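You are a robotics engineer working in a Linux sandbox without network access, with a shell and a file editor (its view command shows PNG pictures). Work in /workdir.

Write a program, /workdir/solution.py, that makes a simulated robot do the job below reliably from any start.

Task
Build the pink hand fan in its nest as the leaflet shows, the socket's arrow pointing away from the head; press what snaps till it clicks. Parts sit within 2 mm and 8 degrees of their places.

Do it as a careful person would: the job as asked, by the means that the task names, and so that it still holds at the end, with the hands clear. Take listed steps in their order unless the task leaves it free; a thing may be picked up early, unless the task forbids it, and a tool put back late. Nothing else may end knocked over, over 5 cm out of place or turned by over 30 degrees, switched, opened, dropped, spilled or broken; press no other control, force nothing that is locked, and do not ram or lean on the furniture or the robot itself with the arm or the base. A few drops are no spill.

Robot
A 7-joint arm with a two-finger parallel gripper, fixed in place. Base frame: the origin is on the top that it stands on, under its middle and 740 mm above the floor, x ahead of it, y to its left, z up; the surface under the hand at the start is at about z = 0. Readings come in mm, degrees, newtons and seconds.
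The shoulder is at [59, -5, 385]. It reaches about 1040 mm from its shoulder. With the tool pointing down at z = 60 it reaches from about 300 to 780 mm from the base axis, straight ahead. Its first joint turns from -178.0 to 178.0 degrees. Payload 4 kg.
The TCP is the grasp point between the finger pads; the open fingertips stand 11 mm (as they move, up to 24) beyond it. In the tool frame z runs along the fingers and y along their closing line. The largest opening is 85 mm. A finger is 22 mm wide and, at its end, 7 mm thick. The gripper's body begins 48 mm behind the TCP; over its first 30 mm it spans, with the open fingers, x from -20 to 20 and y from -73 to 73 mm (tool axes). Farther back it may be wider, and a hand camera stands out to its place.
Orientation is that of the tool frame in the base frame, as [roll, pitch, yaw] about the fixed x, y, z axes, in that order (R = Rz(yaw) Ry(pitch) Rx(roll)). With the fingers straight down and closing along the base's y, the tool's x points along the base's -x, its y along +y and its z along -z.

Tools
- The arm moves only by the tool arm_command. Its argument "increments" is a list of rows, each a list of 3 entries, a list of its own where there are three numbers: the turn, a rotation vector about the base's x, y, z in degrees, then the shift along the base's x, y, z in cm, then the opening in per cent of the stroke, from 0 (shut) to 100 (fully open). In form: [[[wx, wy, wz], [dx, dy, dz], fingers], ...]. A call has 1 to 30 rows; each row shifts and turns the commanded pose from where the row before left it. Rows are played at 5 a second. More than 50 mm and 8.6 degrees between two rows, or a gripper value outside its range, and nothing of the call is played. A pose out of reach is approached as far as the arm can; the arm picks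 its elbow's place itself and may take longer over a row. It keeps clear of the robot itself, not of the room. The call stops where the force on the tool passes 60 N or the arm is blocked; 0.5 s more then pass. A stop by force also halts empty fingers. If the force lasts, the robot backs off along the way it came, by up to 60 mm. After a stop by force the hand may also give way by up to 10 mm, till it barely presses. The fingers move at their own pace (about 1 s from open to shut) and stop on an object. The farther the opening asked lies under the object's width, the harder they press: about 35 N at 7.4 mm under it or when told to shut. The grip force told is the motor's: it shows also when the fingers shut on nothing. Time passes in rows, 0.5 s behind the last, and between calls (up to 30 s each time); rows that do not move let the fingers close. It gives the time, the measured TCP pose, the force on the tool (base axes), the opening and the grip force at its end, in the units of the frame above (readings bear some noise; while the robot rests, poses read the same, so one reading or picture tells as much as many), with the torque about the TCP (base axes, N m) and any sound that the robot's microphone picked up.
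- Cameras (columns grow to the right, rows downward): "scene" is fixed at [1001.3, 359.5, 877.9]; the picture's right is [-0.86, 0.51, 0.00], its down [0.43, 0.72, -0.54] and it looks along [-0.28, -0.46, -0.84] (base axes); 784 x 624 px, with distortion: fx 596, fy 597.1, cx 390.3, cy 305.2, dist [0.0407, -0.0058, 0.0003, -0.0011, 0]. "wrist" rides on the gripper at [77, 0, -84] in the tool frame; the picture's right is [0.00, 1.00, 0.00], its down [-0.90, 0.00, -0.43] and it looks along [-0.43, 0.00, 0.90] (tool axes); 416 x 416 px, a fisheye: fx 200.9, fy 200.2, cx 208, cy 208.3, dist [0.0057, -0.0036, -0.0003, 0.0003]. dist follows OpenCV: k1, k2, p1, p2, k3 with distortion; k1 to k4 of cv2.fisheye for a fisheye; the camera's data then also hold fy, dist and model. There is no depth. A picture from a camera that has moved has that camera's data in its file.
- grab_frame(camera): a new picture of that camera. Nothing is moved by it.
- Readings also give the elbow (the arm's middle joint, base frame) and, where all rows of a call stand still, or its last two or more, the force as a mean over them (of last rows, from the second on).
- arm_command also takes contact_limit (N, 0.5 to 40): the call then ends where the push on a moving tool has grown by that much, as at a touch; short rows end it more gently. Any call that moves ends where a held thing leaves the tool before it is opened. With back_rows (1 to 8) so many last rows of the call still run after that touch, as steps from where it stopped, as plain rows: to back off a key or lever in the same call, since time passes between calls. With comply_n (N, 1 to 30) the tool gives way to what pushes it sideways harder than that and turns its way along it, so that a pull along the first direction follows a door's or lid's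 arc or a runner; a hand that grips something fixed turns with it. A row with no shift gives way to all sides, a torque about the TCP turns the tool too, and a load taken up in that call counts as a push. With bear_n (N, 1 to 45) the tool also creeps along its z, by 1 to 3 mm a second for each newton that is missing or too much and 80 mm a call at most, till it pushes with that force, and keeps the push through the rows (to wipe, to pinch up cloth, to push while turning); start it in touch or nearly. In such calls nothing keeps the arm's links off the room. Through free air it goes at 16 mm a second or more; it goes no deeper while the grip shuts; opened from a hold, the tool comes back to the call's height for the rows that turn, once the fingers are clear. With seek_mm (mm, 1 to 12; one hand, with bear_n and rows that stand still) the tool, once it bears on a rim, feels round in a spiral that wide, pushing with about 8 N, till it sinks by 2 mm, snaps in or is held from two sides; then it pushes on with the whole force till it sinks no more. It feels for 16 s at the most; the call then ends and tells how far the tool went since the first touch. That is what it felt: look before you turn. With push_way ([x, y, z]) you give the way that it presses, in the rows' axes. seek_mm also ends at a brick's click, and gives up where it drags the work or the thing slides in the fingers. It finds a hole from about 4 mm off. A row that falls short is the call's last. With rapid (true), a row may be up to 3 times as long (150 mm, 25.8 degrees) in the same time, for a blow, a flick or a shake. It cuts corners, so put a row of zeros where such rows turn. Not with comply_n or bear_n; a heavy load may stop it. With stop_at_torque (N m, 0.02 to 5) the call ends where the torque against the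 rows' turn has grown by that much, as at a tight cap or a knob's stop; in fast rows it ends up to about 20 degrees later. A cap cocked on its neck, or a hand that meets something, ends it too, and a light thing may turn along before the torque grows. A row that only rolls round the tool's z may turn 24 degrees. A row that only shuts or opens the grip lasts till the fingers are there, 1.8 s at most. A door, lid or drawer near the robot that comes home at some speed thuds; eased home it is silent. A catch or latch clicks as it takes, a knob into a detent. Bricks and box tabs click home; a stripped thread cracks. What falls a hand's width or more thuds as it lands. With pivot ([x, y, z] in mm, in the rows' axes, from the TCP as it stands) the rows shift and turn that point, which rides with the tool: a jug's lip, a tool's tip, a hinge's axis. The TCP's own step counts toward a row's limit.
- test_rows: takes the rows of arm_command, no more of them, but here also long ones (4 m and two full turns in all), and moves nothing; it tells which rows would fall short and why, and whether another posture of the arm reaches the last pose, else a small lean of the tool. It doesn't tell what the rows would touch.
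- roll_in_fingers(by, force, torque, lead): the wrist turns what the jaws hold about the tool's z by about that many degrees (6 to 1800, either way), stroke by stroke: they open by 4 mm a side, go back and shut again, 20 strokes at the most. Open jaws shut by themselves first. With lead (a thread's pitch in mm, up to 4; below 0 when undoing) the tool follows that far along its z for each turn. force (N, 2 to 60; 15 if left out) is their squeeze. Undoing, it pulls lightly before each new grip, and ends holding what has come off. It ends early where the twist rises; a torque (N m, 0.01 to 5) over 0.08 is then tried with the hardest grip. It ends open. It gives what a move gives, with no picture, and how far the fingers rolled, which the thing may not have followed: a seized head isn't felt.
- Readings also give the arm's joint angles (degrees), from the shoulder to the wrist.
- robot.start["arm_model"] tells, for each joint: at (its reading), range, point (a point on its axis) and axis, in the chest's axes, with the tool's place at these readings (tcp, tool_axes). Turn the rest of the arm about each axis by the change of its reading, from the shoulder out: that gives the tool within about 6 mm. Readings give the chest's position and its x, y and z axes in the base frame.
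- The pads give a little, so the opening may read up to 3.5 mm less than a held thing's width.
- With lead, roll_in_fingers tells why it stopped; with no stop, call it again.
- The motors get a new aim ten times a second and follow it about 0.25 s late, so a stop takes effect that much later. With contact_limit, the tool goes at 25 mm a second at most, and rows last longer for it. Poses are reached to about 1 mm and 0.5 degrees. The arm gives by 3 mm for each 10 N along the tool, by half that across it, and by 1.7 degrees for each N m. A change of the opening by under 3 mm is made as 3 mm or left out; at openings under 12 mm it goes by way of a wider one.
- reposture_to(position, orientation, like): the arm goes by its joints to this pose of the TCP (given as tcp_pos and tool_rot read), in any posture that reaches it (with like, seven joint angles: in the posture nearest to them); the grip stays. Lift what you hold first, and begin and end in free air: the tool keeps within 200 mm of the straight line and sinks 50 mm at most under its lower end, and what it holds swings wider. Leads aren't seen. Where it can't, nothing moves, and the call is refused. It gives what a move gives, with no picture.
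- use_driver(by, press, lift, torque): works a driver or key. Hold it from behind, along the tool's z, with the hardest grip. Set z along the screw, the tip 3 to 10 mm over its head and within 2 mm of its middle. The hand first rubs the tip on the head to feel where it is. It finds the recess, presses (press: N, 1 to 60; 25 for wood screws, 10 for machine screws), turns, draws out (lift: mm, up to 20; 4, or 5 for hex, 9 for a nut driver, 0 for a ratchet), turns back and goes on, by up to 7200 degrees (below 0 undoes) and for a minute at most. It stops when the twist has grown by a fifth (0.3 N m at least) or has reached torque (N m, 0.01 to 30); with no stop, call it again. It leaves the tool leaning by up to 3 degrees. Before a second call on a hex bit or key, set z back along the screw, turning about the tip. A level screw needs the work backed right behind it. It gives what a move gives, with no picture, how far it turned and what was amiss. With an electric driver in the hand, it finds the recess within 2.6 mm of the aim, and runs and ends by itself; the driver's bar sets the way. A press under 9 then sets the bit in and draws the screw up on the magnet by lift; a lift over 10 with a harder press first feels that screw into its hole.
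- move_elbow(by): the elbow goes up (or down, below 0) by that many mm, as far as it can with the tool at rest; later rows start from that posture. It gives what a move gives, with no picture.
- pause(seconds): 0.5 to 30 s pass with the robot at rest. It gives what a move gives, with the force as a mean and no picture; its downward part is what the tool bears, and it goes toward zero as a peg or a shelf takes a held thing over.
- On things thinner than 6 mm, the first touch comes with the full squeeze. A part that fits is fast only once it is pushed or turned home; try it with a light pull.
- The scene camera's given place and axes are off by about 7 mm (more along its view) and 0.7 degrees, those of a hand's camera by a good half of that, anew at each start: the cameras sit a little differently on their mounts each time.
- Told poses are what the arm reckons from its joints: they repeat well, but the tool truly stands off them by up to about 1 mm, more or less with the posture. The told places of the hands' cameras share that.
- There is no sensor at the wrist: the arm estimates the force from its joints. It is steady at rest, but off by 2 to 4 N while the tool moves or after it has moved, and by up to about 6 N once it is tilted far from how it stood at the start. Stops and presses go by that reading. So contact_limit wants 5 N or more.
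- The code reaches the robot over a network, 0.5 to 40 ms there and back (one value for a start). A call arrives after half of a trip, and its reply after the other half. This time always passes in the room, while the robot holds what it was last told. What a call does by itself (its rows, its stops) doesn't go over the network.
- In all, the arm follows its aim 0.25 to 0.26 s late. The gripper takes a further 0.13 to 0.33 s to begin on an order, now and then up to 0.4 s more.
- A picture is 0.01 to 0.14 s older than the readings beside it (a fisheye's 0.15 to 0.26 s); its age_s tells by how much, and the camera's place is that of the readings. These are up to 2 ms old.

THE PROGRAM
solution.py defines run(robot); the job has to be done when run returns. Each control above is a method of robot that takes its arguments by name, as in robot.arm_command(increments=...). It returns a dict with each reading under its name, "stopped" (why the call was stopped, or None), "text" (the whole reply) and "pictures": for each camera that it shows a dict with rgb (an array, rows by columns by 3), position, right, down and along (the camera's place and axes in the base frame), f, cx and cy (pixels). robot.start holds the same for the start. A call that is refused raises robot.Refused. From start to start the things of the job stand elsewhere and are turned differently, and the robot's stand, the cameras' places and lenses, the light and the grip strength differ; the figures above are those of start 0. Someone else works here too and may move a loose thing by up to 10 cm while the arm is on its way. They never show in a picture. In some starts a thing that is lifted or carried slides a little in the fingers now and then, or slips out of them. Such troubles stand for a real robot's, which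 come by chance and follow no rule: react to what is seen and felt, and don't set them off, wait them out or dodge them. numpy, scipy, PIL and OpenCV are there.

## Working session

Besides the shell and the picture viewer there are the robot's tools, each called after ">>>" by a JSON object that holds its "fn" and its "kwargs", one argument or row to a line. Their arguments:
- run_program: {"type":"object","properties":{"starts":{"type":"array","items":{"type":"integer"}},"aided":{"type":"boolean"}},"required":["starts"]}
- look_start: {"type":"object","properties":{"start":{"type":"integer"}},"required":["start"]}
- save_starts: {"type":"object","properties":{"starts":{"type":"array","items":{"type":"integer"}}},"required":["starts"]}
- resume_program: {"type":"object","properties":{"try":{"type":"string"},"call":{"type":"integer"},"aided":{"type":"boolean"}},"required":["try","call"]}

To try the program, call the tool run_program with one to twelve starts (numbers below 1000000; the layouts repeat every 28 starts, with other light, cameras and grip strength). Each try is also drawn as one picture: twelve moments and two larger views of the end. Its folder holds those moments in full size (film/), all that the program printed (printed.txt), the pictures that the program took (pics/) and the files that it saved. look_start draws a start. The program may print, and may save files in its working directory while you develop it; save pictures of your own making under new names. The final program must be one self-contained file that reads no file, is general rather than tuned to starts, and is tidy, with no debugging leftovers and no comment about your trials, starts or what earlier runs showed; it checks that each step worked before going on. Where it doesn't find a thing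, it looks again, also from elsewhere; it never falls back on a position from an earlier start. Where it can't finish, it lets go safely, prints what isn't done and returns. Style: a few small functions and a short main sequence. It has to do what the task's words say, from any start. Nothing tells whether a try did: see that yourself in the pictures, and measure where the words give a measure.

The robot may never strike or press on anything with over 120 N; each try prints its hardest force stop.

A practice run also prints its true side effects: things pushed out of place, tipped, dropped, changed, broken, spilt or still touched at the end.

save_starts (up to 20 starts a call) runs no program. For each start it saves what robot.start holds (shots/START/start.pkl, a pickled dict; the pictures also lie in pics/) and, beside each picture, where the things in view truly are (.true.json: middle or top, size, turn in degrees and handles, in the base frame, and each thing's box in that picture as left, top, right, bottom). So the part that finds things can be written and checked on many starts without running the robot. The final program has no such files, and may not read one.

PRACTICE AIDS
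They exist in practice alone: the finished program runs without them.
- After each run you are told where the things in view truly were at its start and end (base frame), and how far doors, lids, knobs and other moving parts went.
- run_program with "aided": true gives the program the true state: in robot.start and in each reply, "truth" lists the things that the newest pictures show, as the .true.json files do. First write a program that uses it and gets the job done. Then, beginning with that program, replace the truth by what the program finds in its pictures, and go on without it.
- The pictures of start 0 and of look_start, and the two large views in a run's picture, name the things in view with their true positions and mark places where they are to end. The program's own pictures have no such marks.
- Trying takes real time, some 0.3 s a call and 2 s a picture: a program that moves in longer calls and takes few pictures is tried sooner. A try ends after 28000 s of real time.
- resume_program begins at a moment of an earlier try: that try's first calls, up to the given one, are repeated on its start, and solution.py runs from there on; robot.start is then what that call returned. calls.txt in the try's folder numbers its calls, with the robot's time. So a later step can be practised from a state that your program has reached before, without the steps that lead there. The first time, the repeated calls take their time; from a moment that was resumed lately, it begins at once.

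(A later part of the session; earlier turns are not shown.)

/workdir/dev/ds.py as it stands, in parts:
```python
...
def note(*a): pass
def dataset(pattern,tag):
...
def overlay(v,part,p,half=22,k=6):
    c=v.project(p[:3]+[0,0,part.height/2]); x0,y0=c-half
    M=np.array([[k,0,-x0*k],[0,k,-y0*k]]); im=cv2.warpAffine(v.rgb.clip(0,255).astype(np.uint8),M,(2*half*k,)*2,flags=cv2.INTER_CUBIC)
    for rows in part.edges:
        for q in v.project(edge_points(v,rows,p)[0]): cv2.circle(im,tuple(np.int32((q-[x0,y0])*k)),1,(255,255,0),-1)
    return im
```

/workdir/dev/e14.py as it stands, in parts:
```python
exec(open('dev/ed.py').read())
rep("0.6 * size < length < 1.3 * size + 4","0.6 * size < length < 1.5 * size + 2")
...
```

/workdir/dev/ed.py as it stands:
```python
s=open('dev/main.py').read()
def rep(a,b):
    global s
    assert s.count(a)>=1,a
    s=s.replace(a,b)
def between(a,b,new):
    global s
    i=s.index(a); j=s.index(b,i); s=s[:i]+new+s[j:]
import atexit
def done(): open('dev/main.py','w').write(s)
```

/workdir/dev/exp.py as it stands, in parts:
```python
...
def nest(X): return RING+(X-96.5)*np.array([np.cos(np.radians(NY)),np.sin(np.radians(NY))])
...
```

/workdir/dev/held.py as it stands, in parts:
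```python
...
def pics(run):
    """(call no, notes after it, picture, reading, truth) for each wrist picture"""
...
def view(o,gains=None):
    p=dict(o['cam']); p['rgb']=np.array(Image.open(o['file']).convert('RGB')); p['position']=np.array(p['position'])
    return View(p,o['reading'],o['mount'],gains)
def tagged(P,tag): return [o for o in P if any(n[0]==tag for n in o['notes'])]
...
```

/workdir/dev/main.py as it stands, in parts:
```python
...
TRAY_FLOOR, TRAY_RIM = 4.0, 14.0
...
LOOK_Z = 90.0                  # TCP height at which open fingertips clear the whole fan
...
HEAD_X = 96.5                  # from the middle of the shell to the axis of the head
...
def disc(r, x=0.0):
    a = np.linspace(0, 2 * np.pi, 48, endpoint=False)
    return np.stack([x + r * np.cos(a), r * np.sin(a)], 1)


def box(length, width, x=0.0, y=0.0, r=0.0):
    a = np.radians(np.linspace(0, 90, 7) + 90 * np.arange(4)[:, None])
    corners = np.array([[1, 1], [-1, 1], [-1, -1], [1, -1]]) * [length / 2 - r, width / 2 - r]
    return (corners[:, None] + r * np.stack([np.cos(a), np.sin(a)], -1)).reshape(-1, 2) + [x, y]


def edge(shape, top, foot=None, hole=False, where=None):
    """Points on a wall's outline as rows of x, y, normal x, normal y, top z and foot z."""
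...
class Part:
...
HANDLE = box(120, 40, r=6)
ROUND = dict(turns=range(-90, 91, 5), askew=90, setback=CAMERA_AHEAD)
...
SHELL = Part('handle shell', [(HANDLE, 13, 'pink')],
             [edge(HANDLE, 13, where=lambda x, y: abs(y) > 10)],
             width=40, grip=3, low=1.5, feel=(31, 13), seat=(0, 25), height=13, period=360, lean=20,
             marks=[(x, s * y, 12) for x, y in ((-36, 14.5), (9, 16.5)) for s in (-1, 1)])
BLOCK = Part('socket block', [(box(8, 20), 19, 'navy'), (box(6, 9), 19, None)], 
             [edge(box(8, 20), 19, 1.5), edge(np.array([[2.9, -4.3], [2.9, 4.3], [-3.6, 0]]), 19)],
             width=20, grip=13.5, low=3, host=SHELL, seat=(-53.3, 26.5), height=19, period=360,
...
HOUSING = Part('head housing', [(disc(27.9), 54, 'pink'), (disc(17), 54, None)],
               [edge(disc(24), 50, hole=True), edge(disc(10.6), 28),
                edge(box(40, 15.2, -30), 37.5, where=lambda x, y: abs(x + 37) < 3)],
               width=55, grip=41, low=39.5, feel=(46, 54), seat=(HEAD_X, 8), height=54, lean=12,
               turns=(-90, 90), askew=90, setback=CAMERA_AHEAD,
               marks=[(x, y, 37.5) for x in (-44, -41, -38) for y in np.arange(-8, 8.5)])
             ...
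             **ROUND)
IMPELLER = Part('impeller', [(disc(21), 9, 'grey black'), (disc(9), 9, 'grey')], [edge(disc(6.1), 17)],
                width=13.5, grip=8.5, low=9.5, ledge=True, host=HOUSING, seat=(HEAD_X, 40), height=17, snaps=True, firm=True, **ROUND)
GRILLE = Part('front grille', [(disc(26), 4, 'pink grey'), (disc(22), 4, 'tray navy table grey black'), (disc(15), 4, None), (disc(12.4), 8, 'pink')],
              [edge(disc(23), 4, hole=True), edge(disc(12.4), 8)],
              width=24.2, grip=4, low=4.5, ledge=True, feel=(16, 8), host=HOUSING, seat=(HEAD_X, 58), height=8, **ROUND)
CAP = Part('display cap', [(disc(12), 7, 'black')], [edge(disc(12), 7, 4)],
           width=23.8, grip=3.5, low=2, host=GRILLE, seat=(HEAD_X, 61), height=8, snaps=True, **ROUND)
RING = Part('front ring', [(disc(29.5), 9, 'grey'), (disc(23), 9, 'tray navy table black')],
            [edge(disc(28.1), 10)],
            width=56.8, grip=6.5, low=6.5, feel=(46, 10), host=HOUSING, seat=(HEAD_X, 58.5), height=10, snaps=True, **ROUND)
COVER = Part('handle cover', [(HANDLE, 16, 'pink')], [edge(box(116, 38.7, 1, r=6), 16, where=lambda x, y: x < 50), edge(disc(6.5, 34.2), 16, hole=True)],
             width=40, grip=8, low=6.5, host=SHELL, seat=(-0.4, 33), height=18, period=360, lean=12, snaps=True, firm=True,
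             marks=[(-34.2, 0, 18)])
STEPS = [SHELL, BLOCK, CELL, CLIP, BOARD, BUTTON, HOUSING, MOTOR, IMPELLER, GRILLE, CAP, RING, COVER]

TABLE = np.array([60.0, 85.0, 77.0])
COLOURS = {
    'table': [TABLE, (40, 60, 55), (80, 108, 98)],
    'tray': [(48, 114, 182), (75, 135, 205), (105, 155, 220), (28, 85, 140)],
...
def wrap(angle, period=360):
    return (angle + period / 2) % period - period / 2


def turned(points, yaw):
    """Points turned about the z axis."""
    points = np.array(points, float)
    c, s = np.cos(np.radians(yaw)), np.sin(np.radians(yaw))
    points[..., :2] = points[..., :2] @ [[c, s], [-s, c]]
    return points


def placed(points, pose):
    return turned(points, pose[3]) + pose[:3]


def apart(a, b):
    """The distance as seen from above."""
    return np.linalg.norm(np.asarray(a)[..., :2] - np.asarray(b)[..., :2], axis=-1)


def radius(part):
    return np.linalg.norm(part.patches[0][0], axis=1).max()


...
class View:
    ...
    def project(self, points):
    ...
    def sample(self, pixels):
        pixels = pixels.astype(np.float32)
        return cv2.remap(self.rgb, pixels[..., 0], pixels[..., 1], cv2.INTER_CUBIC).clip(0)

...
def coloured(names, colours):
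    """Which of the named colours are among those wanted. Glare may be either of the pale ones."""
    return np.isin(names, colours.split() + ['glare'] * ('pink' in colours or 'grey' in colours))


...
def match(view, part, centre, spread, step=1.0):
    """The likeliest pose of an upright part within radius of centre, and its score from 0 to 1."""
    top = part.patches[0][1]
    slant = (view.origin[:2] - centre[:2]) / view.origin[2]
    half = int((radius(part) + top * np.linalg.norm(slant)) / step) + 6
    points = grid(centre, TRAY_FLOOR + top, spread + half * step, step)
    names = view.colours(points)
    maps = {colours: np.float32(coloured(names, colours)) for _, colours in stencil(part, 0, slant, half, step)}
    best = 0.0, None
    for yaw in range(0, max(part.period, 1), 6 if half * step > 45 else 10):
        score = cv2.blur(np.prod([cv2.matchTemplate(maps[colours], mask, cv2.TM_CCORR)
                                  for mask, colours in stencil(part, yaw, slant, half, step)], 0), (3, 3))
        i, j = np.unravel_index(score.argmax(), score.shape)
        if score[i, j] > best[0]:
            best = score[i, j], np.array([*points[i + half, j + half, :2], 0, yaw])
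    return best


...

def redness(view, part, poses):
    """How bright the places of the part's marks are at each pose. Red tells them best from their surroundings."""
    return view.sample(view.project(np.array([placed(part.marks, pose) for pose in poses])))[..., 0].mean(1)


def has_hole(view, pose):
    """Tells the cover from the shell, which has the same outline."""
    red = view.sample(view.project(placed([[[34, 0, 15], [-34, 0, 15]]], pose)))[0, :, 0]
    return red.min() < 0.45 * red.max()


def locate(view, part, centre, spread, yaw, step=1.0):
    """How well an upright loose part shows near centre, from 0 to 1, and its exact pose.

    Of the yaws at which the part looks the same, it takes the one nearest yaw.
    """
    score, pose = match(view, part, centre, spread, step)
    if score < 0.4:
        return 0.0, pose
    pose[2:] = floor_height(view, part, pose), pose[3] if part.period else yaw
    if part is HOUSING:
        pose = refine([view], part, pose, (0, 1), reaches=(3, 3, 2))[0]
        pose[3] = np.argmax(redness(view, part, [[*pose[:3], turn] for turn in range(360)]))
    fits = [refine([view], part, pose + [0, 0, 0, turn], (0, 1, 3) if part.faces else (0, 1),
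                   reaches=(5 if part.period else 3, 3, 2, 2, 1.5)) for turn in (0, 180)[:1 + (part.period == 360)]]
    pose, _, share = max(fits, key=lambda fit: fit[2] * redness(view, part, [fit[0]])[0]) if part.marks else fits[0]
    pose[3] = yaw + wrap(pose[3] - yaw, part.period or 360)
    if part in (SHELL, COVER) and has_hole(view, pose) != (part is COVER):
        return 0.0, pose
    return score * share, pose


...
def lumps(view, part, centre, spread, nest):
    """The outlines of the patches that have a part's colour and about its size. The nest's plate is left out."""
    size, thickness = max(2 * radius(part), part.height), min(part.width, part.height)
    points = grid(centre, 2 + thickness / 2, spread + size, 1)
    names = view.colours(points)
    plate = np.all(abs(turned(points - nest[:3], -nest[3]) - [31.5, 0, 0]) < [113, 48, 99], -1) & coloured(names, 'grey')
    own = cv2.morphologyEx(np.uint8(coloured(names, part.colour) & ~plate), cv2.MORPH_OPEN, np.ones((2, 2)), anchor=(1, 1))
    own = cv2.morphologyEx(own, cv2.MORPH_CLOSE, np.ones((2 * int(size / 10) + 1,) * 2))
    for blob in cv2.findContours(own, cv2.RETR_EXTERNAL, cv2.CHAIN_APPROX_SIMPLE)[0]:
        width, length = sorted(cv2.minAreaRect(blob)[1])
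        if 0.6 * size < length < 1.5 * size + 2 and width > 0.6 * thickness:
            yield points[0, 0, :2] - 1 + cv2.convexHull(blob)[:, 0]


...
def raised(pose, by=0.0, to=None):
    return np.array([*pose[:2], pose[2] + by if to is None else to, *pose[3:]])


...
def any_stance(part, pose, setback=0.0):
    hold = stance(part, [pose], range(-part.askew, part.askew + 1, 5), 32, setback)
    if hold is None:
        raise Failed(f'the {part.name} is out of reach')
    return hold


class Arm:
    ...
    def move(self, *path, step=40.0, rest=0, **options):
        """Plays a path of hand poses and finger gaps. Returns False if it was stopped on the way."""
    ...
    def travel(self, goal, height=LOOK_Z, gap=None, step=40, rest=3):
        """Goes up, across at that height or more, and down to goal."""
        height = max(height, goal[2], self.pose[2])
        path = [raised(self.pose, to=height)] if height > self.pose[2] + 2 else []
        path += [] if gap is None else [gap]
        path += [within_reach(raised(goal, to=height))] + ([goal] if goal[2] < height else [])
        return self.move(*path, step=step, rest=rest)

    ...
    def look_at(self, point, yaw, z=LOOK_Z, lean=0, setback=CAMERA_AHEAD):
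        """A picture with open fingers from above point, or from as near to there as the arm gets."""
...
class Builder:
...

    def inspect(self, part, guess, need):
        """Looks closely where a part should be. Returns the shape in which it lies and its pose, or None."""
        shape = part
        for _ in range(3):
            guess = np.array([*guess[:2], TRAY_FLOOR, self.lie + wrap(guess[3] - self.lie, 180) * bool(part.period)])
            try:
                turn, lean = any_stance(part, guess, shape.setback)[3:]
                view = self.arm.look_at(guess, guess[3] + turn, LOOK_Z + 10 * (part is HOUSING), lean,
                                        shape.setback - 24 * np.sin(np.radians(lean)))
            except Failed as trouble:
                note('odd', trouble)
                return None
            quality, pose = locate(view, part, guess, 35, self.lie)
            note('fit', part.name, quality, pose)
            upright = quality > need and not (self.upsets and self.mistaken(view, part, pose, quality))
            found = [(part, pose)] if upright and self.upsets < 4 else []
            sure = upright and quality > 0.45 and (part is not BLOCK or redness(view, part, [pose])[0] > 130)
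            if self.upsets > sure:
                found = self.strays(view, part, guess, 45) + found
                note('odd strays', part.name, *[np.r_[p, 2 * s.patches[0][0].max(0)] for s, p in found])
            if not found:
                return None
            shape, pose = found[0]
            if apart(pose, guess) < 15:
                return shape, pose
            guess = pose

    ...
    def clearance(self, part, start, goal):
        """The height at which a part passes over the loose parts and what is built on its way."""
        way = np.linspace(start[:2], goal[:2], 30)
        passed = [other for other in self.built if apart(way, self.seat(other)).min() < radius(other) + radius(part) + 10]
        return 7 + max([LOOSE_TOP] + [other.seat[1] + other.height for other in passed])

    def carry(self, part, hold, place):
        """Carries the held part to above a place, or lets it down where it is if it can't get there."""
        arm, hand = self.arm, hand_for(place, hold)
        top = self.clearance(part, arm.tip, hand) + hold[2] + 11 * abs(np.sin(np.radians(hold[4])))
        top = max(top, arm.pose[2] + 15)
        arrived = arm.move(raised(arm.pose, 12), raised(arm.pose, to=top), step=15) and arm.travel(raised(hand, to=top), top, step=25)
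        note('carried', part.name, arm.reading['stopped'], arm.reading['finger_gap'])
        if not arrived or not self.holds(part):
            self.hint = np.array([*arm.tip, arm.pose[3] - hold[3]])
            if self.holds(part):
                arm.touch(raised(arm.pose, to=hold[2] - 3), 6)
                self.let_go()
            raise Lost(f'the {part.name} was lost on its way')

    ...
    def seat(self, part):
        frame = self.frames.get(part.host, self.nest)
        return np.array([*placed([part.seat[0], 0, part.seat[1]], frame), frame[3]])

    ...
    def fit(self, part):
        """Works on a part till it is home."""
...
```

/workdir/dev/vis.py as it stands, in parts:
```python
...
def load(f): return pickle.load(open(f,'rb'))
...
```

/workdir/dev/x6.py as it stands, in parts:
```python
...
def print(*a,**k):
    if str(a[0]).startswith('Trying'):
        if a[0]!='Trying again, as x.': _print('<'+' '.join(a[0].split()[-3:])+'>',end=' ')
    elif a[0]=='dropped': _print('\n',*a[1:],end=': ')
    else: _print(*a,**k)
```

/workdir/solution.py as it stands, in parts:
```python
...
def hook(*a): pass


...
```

View /workdir/runs/046_start13/film.png

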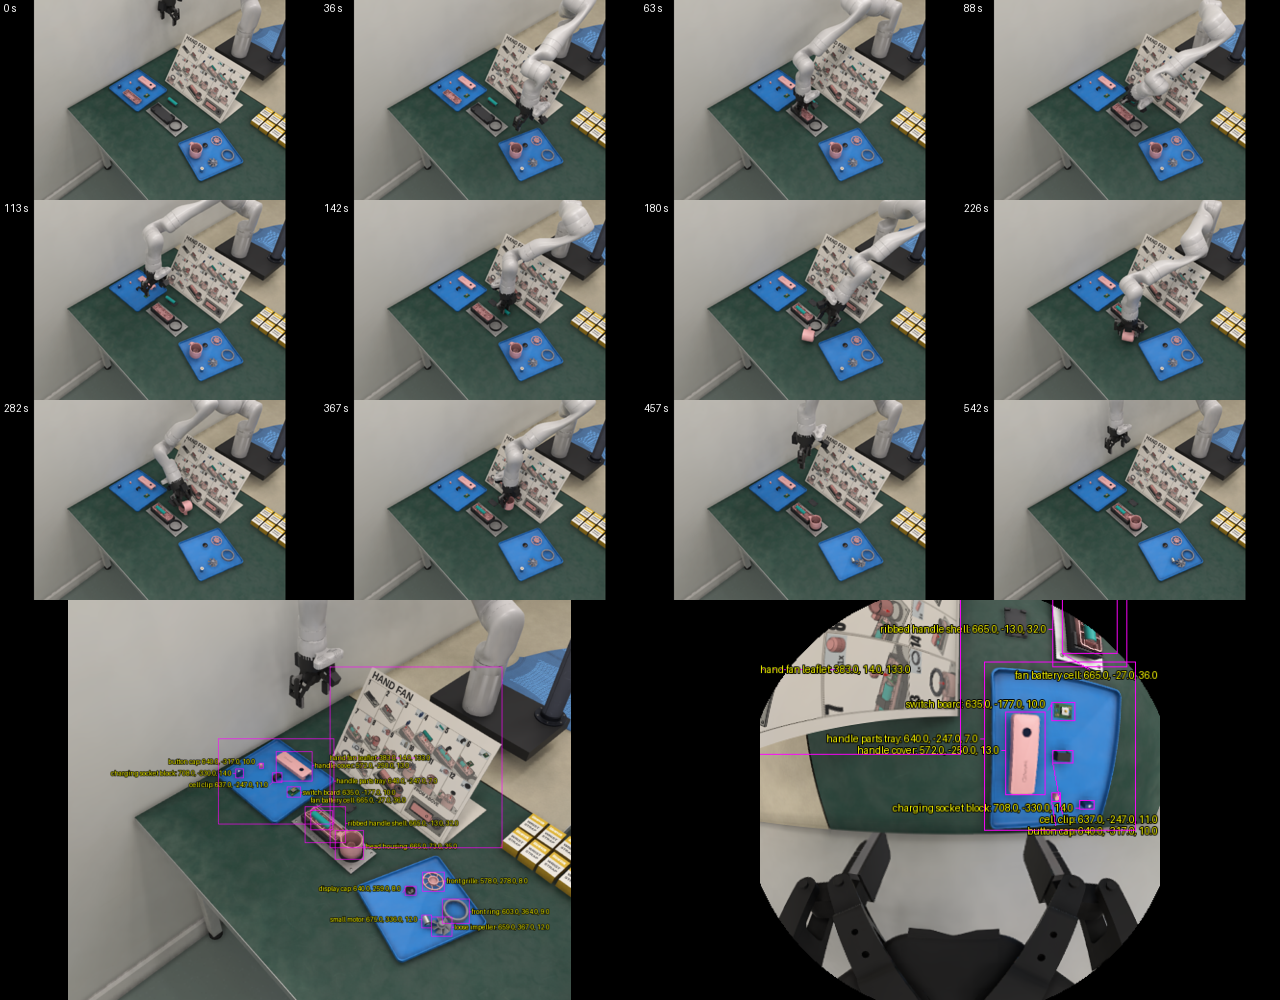

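```bash
cd /workdir; cat > dev/leaf2.py <<'E'
exec(open('dev/ds.py').read())
for r,ns in (('046_start13',range(202,212)),('046_start8',range(172,184))):
    L=load(f'runs/{r}/log.pkl')
    for l in L:
        if l[0]=='note' and l[1] in ns: print('   note',l[2][:2])
        if l[0]!='note' and l[1] in ns: print(l[1],l[0],l[3].get('tcp_pos'),l[3].get('tool_rot'),l[3].get('ft_force'),l[3].get('elbow'),l[3].get('joint angles'), len(l[2].get('increments',[])))
E
python3 dev/leaf2.py
```

```text
202 arm_command [636.0, -243.2, 89.9] [-179.9, 0.1, 89.9] [-0.5, -0.7, -1.0] [398.0, -152.0, 584.1] [-23.4, 61.8, -1.1, 64.0, 1.4, 54.2, 112.0] 9
203 grab_frame None None None None None 0
   note ['fit', 'motor']
   note ['odd strays', 'motor']
204 arm_command [590.4, -255.6, 90.5] [-179.9, 0.1, 89.9] [1.4, 0.6, -1.2] [375.0, -164.0, 609.9] [-26.6, 57.7, -1.7, 74.3, 2.1, 48.1, 114.2] 6
205 grab_frame None None None None None 0
   note ['fit', 'motor']
   note ['odd strays', 'motor']
206 arm_command [622.8, -345.9, 89.6] [-179.6, 0.0, 90.2] [1.0, 0.2, -1.7] [383.0, -213.0, 550.0] [-32.6, 66.9, -2.6, 51.8, 2.9, 61.6, 120.4] 8
   note ['STOP', 'stopped in row 6: the arm was blocked; the commanded pose is now the measured one']
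   note ['odd unwind', False]
207 arm_command [623.0, -346.6, 371.9] [179.7, 0.2, 90.1] [0.2, 2.2, -0.3] [354.1, -193.1, 616.0] [-32.4, 56.8, -3.7, 21.3, 3.2, 101.6, 121.2] 8
208 arm_command [651.8, -14.8, 369.5] [-179.6, 0.2, 120.4] [-0.9, -0.9, -0.6] [340.1, -32.0, 697.1] [-5.5, 42.2, -9.9, 51.7, 6.9, 86.8, 118.1] 9
209 reposture_to [651.6, -14.6, 369.0] [-179.9, 0.0, 90.0] [0.3, -0.1, -0.7] [341.1, 27.0, 697.0] [6.6, 41.8, 19.5, 53.1, -12.9, 87.0, 98.9] 0
210 arm_command [639.4, -360.9, 335.2] [175.3, 9.6, 89.1] [0.5, 3.4, 3.3] [359.9, -125.8, 652.0] [-21.6, 50.2, 22.2, 44.0, -11.9, 78.6, 125.8] 21
   note ['STOP', 'stopped in row 14: the force on the tool passed its limit at 60 N (the readings are from after the stop); the commanded pose is now the measured one']
   note ['odd', 'the hand did not get to where it should look from']
211 arm_command [602.9, 207.8, 83.9] [-179.5, -2.4, 90.5] [0.3, -0.2, -0.3] [380.2, 157.0, 608.9] [27.0, 57.6, 14.1, 77.4, -19.7, 47.2, 84.8] 26
172 arm_command [675.2, 116.8, 150.1] [179.9, 0.0, 90.1] [0.5, -1.6, -0.7] [421.0, -4.9, 600.9] [0.2, 59.5, -24.4, 62.0, 23.6, 62.9, 65.7] 8
173 grab_frame None None None None None 0
174 arm_command [664.3, -177.7, 149.7] [180.0, 0.0, 90.1] [-0.9, -0.4, 0.1] [381.0, -171.0, 596.0] [-27.1, 60.3, -25.3, 60.8, 24.5, 63.7, 92.7] 12
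175 grab_frame None None None None None 0
176 arm_command [611.4, -415.6, 150.0] [179.9, 0.0, 90.1] [-0.3, -1.0, 1.1] [338.9, -277.2, 534.0] [-43.9, 69.6, -25.3, 38.0, 24.4, 75.8, 118.3] 11
177 grab_frame None None None None None 0
   note ['candidate', 'motor']
   note ['candidate', 'motor']
   note ['candidate', 'motor']
178 arm_command [611.6, -451.2, 148.4] [177.2, 4.6, 74.9] [-0.1, 0.0, 1.4] [338.0, -276.2, 539.2] [-43.8, 68.8, -20.9, 39.1, 24.1, 70.5, 104.1] 9
   note ['STOP', 'stopped in row 6: the force on the tool passed its limit at 60 N (the readings are from after the stop); the commanded pose is now the measured one']
   note ['odd unwind', False]
179 arm_command [575.6, -420.2, 368.6] [-178.9, 2.0, 75.2] [-1.0, -0.6, -0.7] [332.0, -242.0, 595.0] [-40.8, 60.3, -20.8, 15.7, 21.0, 105.2, 110.9] 6
180 arm_command [670.3, -110.4, 369.6] [-179.3, -0.9, 104.1] [-1.1, -0.9, 0.6] [362.0, -112.9, 656.1] [-19.4, 50.3, -28.9, 39.4, 21.2, 94.7, 105.5] 9
181 reposture_to [670.1, -110.2, 369.6] [-180.0, -0.1, 89.9] [-0.8, 0.7, -0.8] [361.8, -48.1, 674.0] [-8.1, 46.5, 6.7, 42.7, -4.9, 91.1, 102.5] 0
182 arm_command [591.0, -450.8, 210.9] [177.7, 4.5, 76.3] [0.0, 0.5, 0.4] [355.0, -220.9, 587.7] [-36.0, 61.0, 9.7, 41.9, -5.7, 73.4, 118.3] 21
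   note ['STOP', 'stopped in row 17: the force on the tool passed its limit at 60 N (the readings are from after the stop); the commanded pose is now the measured one']
   note ['odd', 'the hand did not get to where it should look from']
183 arm_command [615.8, -338.4, 90.4] [-179.8, -0.8, 90.0] [-0.4, 0.1, 0.7] [390.0, -193.8, 559.0] [-29.7, 65.5, 5.1, 55.0, -6.0, 60.4, 124.8] 11
```

```bash
cd /workdir; cat dev/slide.py | head -60; cat > dev/t1.py <<'E'
exec(open('dev/ds.py').read())
P=pics('runs/046_start20'); g=view(P[0]).gains
for o in tagged(P,'fit'):
    n=[n for n in o['notes'] if n[0]=='fit'][0]
    if n[1]=='head housing' and n[2]>0.6 and n[3][0]<600:
        v=view(o,g); print(n)
        cv2.imwrite('dev/o.png',overlay(v,HOUSING,np.array(n[3]),half=100,k=4)[...,::-1])
        p=np.array(n[3]); print(np.round(redness(v,HOUSING,[[*p[:3],t] for t in range(0,360,10)])))
E
python3 dev/t1.py
```

```text
exec(open("dev/held.py").read().split("\nif __na"+"me__")[0])
NAMES={SHELL:'ribbed handle shell',BLOCK:'charging socket block',CELL:'fan battery cell',CLIP:'cell clip',BOARD:'switch board',BUTTON:'button cap',HOUSING:'head housing',MOTOR:'small motor',IMPELLER:'loose impeller',GRILLE:'front grille',CAP:'display cap',RING:'front ring',COVER:'handle cover'}
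BY={p.name:p for p in STEPS}
def things(o):
    t=o.get('truth') or []; t=t['things'] if isinstance(t,dict) else t
    return {x['name']:x for x in t}
def inhand(r,part):
    t=things(r).get(NAMES[part])
    if t is None: return None
    R=Rot.from_euler('xyz',r['tool_rot'],degrees=True)
    return np.r_[turned(np.array(t['centre'])-r['tcp_pos'],-r['tool_rot'][2]),t.get('tilt',0),r['finger_gap']]
if __name__=='__main__':
  for run in sorted(os.path.dirname(f) for f in glob.glob(f"runs/{sys.argv[1]}*/log.pkl")):
    L=load(run+'/log.pkl'); R={l[1]:l[3] for l in L if l[0]=='arm_command'}; g=None; out=[]; k=0
    for l in L:
        if l[0]=='note' and l[2][0]=='grasp': g=l[1]
        if l[0]=='note' and l[2][0]=='carried':
            part=BY[l[2][1]]; a,b=inhand(R[g],part),inhand(R[l[1]],part); k+=1
            if a is None or b is None: continue
            d=b-a
            if abs(d[:3]).max()>1.7 or abs(d[3])>2:
                e=things(R[l[1]])[NAMES[part]]
                out.append(f'#{k} @{l[1]} {part.name} {np.round(d,1).tolist()}'+(f" DROP z{e['centre'][2]} tilt{e.get('tilt')}" if d[2]<-9 else ''))
    print(run[5:],k,*out)
['fit', 'head housing', np.float64(0.6363383084535599), array([577.47, 116.71,   0.  , 167.43])]
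[ 45.  44.  41.  66. 133. 190. 165.  99.  58.  56.  57.  58.  56.  50.  74. 134. 188. 208. 206. 153. 107.  81.  78.  72.  68.  65.  61.  54.  48.  45.  45.  48.  52.  54.  52.  48.]
```

View /workdir/dev/o.png

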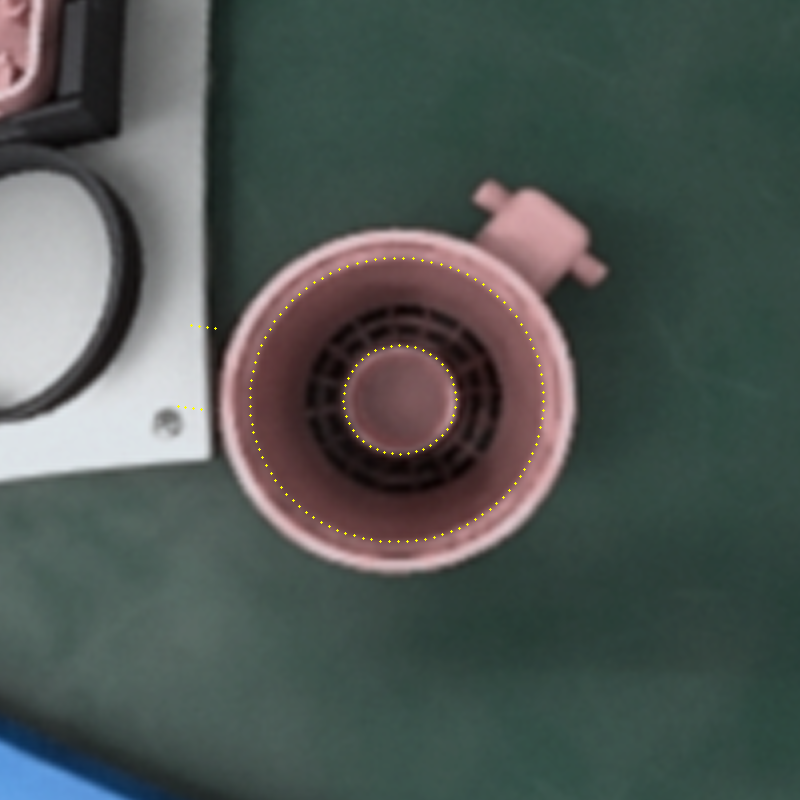

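```bash
cd /workdir; cp dev/main.py dev/main_v7c.py; cat > dev/e15.py <<'E'
exec(open('dev/ed.py').read())
between('def redness(','def has_hole','''def mark_colour(view, part, pose):
    """The mean colour at the places of the part's marks."""
    return view.sample(view.project(placed([part.marks], pose)))[0].mean(0)


''')
rep("pose[3] = np.argmax(redness(view, part, [[*pose[:3], turn] for turn in range(360)]))",
    "pose[3] = max(range(360), key=lambda turn: mark_colour(view, part, [*pose[:3], turn]) @ PINKNESS)")
rep("fit[2] * redness(view, part, [fit[0]])[0]","fit[2] * mark_colour(view, part, fit[0])[0]")
rep("redness(view, part, [pose])[0] > 130","mark_colour(view, part, pose)[0] > 130")
rep("TABLE = np.array([60.0, 85.0, 77.0])\n","TABLE = np.array([60.0, 85.0, 77.0])\nPINKNESS = np.array([1.0, -0.85, 0.0])\n")
between('''    def inspect(self''','''            except Failed as trouble:
                note('odd', trouble)''','''    def room_behind(self, pose):
        """How far the hand may stand behind a pose. It stays over the trays, as a wall may stand beyond them."""
        return turned(pose[:2] - np.array(self.trays), -self.nest[3])[:, 0].max() + 90

    def inspect(self, part, guess, need):
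        """Looks closely where a part should be. Returns the shape in which it lies and its pose, or None."""
        shape = part
        for _ in range(3):
            guess = np.array([*guess[:2], TRAY_FLOOR, self.lie + wrap(guess[3] - self.lie, 180) * bool(part.period)])
            setback = min(shape.setback, self.room_behind(guess))
            try:
                turn, lean = any_stance(part, guess, setback)[3:]
                view = self.arm.look_at(guess, guess[3] + turn, LOOK_Z + 10 * (part is HOUSING), lean,
                                        setback - 24 * np.sin(np.radians(lean)))
''')
done()
E
python3 dev/e15.py; cat > dev/t2.py <<'E'
exec(open('dev/ds.py').read())
P=pics('runs/046_start20'); g=view(P[0]).gains
for o in tagged(P,'fit'):
    n=[n for n in o['notes'] if n[0]=='fit'][0]
    if n[1]=='head housing' and n[2]>0.6 and n[3][0]<600:
        v=view(o,g); print(n, locate(v,HOUSING,np.array(n[3]),35,90))
E=[]
for pat in ('035','036','040','043'):
  for run,o,n,part,tp,mk in dataset(pat,'fit'):
    if part is HOUSING and tp is not None and n[3] is not None and n[2]>.47:
        q,p=locate(mk(),HOUSING,np.array(n[3]),35,90); E.append([q,wrap(p[3]-tp[3]),wrap(n[3][3]-tp[3])])
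print(np.round(np.array(E).T,1))
# room behind
import json
R=[]
for pat in ('035','036','040','043'):
  for run in sorted(glob.glob(f'runs/{pat}*')):
    L=load(run+'/log.pkl'); tr=[l[2][1] for l in L if l[0]=='note' and l[2][0]=='nest'][-1]; ne=[l[2][1] for l in L if l[0]=='note' and l[2][0]=='calibrated'][-1]
    rb=lambda p:turned(np.array(p[:2])-np.array(tr),-ne[3])[:,0].max()+90
    a=min((rb(l[2][3]),l[2][1]) for l in L if l[0]=='note' and l[2][0]=='fit' and l[2][2]>.47)
    b=min(rb(l[3]['tcp_pos']) for l in L[12:] if l[0]=='arm_command')
    R.append((round(a[0]),a[1][:6],round(b)))
print(R)
E
python3 dev/t2.py
```

```text
['fit', 'head housing', np.float64(0.6363383084535599), array([577.47, 116.71,   0.  , 167.43])] (np.float64(0.6623404669134241), array([577.47, 116.71,   0.  ,  51.48]))
[[ 0.9  0.9  0.9  0.9  0.9  0.9  0.9  0.9  0.9  0.9  0.9  0.9  0.9  0.9  0.9  0.9  0.9  0.9  0.9  0.9  0.9  0.9  0.9  0.9  0.9  0.8  0.9  0.9  0.9  0.9  0.9  0.9  0.9  0.9  0.9  0.9  0.9  0.9  0.9
   0.9  0.8  0.9  0.9  0.9  0.9  0.9  0.9]
 [ 0.1 -0.3 -0.9  0.1 -0.7 -0.4 -0.2 -0.3 -0.3 -0.2 -0.1  0.1  0.5 -0.5 -0.9  0.6  0.1  0.6  0.5 -0.3  0.1 -0.1  0.2  0.7  0.1  0.   1.   0.1 -0.6 -0.3 -0.2  0.2 -0.4  0.4 -0.3 -0.5 -0.4  0.2 -0.6
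   0.1  0.7  0.1  0.2 -0.2  0.5  0.7 -0.7]
 [ 0.2 -0.4 -0.9  0.1 -0.7  0.3 -0.2 -0.3 -0.3 -0.2 -0.2  0.1  0.5 -0.5 -0.8  0.5  0.1  0.6  0.5 -0.3  0.  -0.1  0.2  0.7  0.1  0.   1.   0.1 -0.4 -0.3 -0.2  0.3 -0.4  0.4 -0.2 -0.5 -0.4  0.2 -0.6
   0.1 -0.6  0.   0.2 -0.2  0.5  0.7 -0.6]]
[(13, 'socket', 19), (22, 'socket', 21), (23, 'socket', 25), (39, 'socket', 41), (19, 'socket', 21), (9, 'socket', 14), (19, 'socket', 18), (10, 'socket', 10), (0, 'socket', 5), (-4, 'socket', -4), (24, 'socket', 25), (-2, 'socket', 6), (24, 'socket', 25), (-12, 'socket', -2), (11, 'socket', 19), (20, 'socket', 20), (33, 'socket', 44), (1, 'socket', 11), (11, 'socket', 10), (-15, 'socket', -15), (45, 'socket', 27), (-17, 'socket', -17), (23, 'socket', 22), (11, 'socket', 11), (-19, 'socket', -11), (12, 'socket', 16), (-4, 'socket', -5), (21, 'socket', 24), (5, 'socket', 4), (-26, 'socket', -23), (15, 'socket', 26), (16, 'socket', 17), (2, 'socket', 6), (-13, 'socket', -14), (13, 'socket', 12), (5, 'socket', 9), (16, 'socket', 27), (24, 'socket', 25), (1, 'socket', 11), (-19, 'socket', -12), (1, 'socket', 6), (14, 'socket', 14), (11, 'socket', 10), (-6, 'socket', -1), (13, 'socket', 22), (20, 'socket', 21)]
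```

```bash
cd /workdir; cat > dev/e16.py <<'E'
exec(open('dev/ed.py').read())
rep("setback = min(shape.setback, self.room_behind(guess))","setback = np.clip(self.room_behind(guess), 0, shape.setback)")
done()
E
python3 dev/e16.py; awk 'length>120{print FILENAME": "FNR": "length}' dev/main.py; grep -n 'note(\|hook(' dev/main.py | wc -l
```

```text
dev/main.py: 152: 134
dev/main.py: 153: 150
dev/main.py: 160: 124
dev/main.py: 161: 153
dev/main.py: 162: 123
dev/main.py: 461: 121
dev/main.py: 462: 123
dev/main.py: 831: 122
dev/main.py: 839: 134
19
```

```bash
cd /workdir; cat > dev/e17.py <<'E'
exec(open('dev/ed.py').read())
between("IMPELLER = Part(","STEPS = [","""IMPELLER = Part('impeller', [(disc(21), 9, 'grey black'), (disc(9), 9, 'grey')], [edge(disc(6.1), 17)],
                width=13.5, grip=8.5, low=9.5, ledge=True, host=HOUSING, seat=(HEAD_X, 40), height=17,
                snaps=True, firm=True, **ROUND)
GRILLE = Part('front grille', [(disc(26), 4, 'pink grey'), (disc(22), 4, 'tray navy table grey black'),
                               (disc(15), 4, None), (disc(12.4), 8, 'pink')],
              [edge(disc(23), 4, hole=True), edge(disc(12.4), 8)],
              width=24.2, grip=4, low=4.5, ledge=True, feel=(16, 8), host=HOUSING, seat=(HEAD_X, 58), height=8, **ROUND)
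CAP = Part('display cap', [(disc(12), 7, 'black')], [edge(disc(12), 7, 4)],
           width=23.8, grip=3.5, low=2, host=GRILLE, seat=(HEAD_X, 61), height=8, snaps=True, **ROUND)
RING = Part('front ring', [(disc(29.5), 9, 'grey'), (disc(23), 9, 'tray navy table black')], [edge(disc(28.1), 10)],
            width=56.8, grip=6.5, low=6.5, feel=(46, 10), host=HOUSING, seat=(HEAD_X, 58.5), height=10,
            snaps=True, **ROUND)
COVER = Part('handle cover', [(HANDLE, 16, 'pink')],
             [edge(box(116, 38.7, 1, r=6), 16, where=lambda x, y: x < 50), edge(disc(6.5, 34.2), 16, hole=True)],
             width=40, grip=8, low=6.5, host=SHELL, seat=(-0.4, 33), height=18, period=360, lean=12,
             snaps=True, firm=True, marks=[(-34.2, 0, 18)])
""")
rep("(box(6, 9), 19, None)], \n","(box(6, 9), 19, None)],\n")
rep("within radius of centre","within spread of centre")
rep("""    plate = np.all(abs(turned(points - nest[:3], -nest[3]) - [31.5, 0, 0]) < [113, 48, 99], -1) & coloured(names, 'grey')
    own = cv2.morphologyEx(np.uint8(coloured(names, part.colour) & ~plate), cv2.MORPH_OPEN, np.ones((2, 2)), anchor=(1, 1))
""","""    on_nest = np.all(abs(turned(points - nest[:3], -nest[3])[..., :2] - [31.5, 0]) < [113, 48], -1)
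    own = np.uint8(coloured(names, part.colour) & ~(on_nest & coloured(names, 'grey')))
    own = cv2.morphologyEx(own, cv2.MORPH_OPEN, np.ones((2, 2)), anchor=(1, 1))
""")
rep("""        passed = [other for other in self.built if apart(way, self.seat(other)).min() < radius(other) + radius(part) + 10]
""","""        passed = [other for other in self.built
                  if apart(way, self.seat(other)).min() < radius(other) + radius(part) + 10]
""")
rep("""        arrived = arm.move(raised(arm.pose, 12), raised(arm.pose, to=top), step=15) and arm.travel(raised(hand, to=top), top, step=25)
""","""        arrived = (arm.move(raised(arm.pose, 12), raised(arm.pose, to=top), step=15)
                   and arm.travel(raised(hand, to=top), top, step=25))
""")
done()
E
python3 dev/e17.py
cat > dev/strip.py <<'E'
import re
s=open('dev/main.py').read()
s=s.replace("except Failed as trouble:\n                note('odd', trouble)","except Failed:")
s=''.join(l for l in s.splitlines(True) if not re.match(r'\s*(note|hook)\(',l))
assert 'note(' not in s and 'hook(' not in s
open('dev/final.py','w').write(s)
E
python3 dev/strip.py; awk 'length>120{print FILENAME": "FNR": "length}' dev/final.py; python3 -m pyflakes dev/final.py 2>&1 | head; python3 -c "exec(open('dev/final.py').read())"; grep -n ' $' dev/final.py; wc -l dev/final.py; cp dev/final.py solution.py
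```

```text
python3.13: No module named pyflakes
1002 dev/final.py
```

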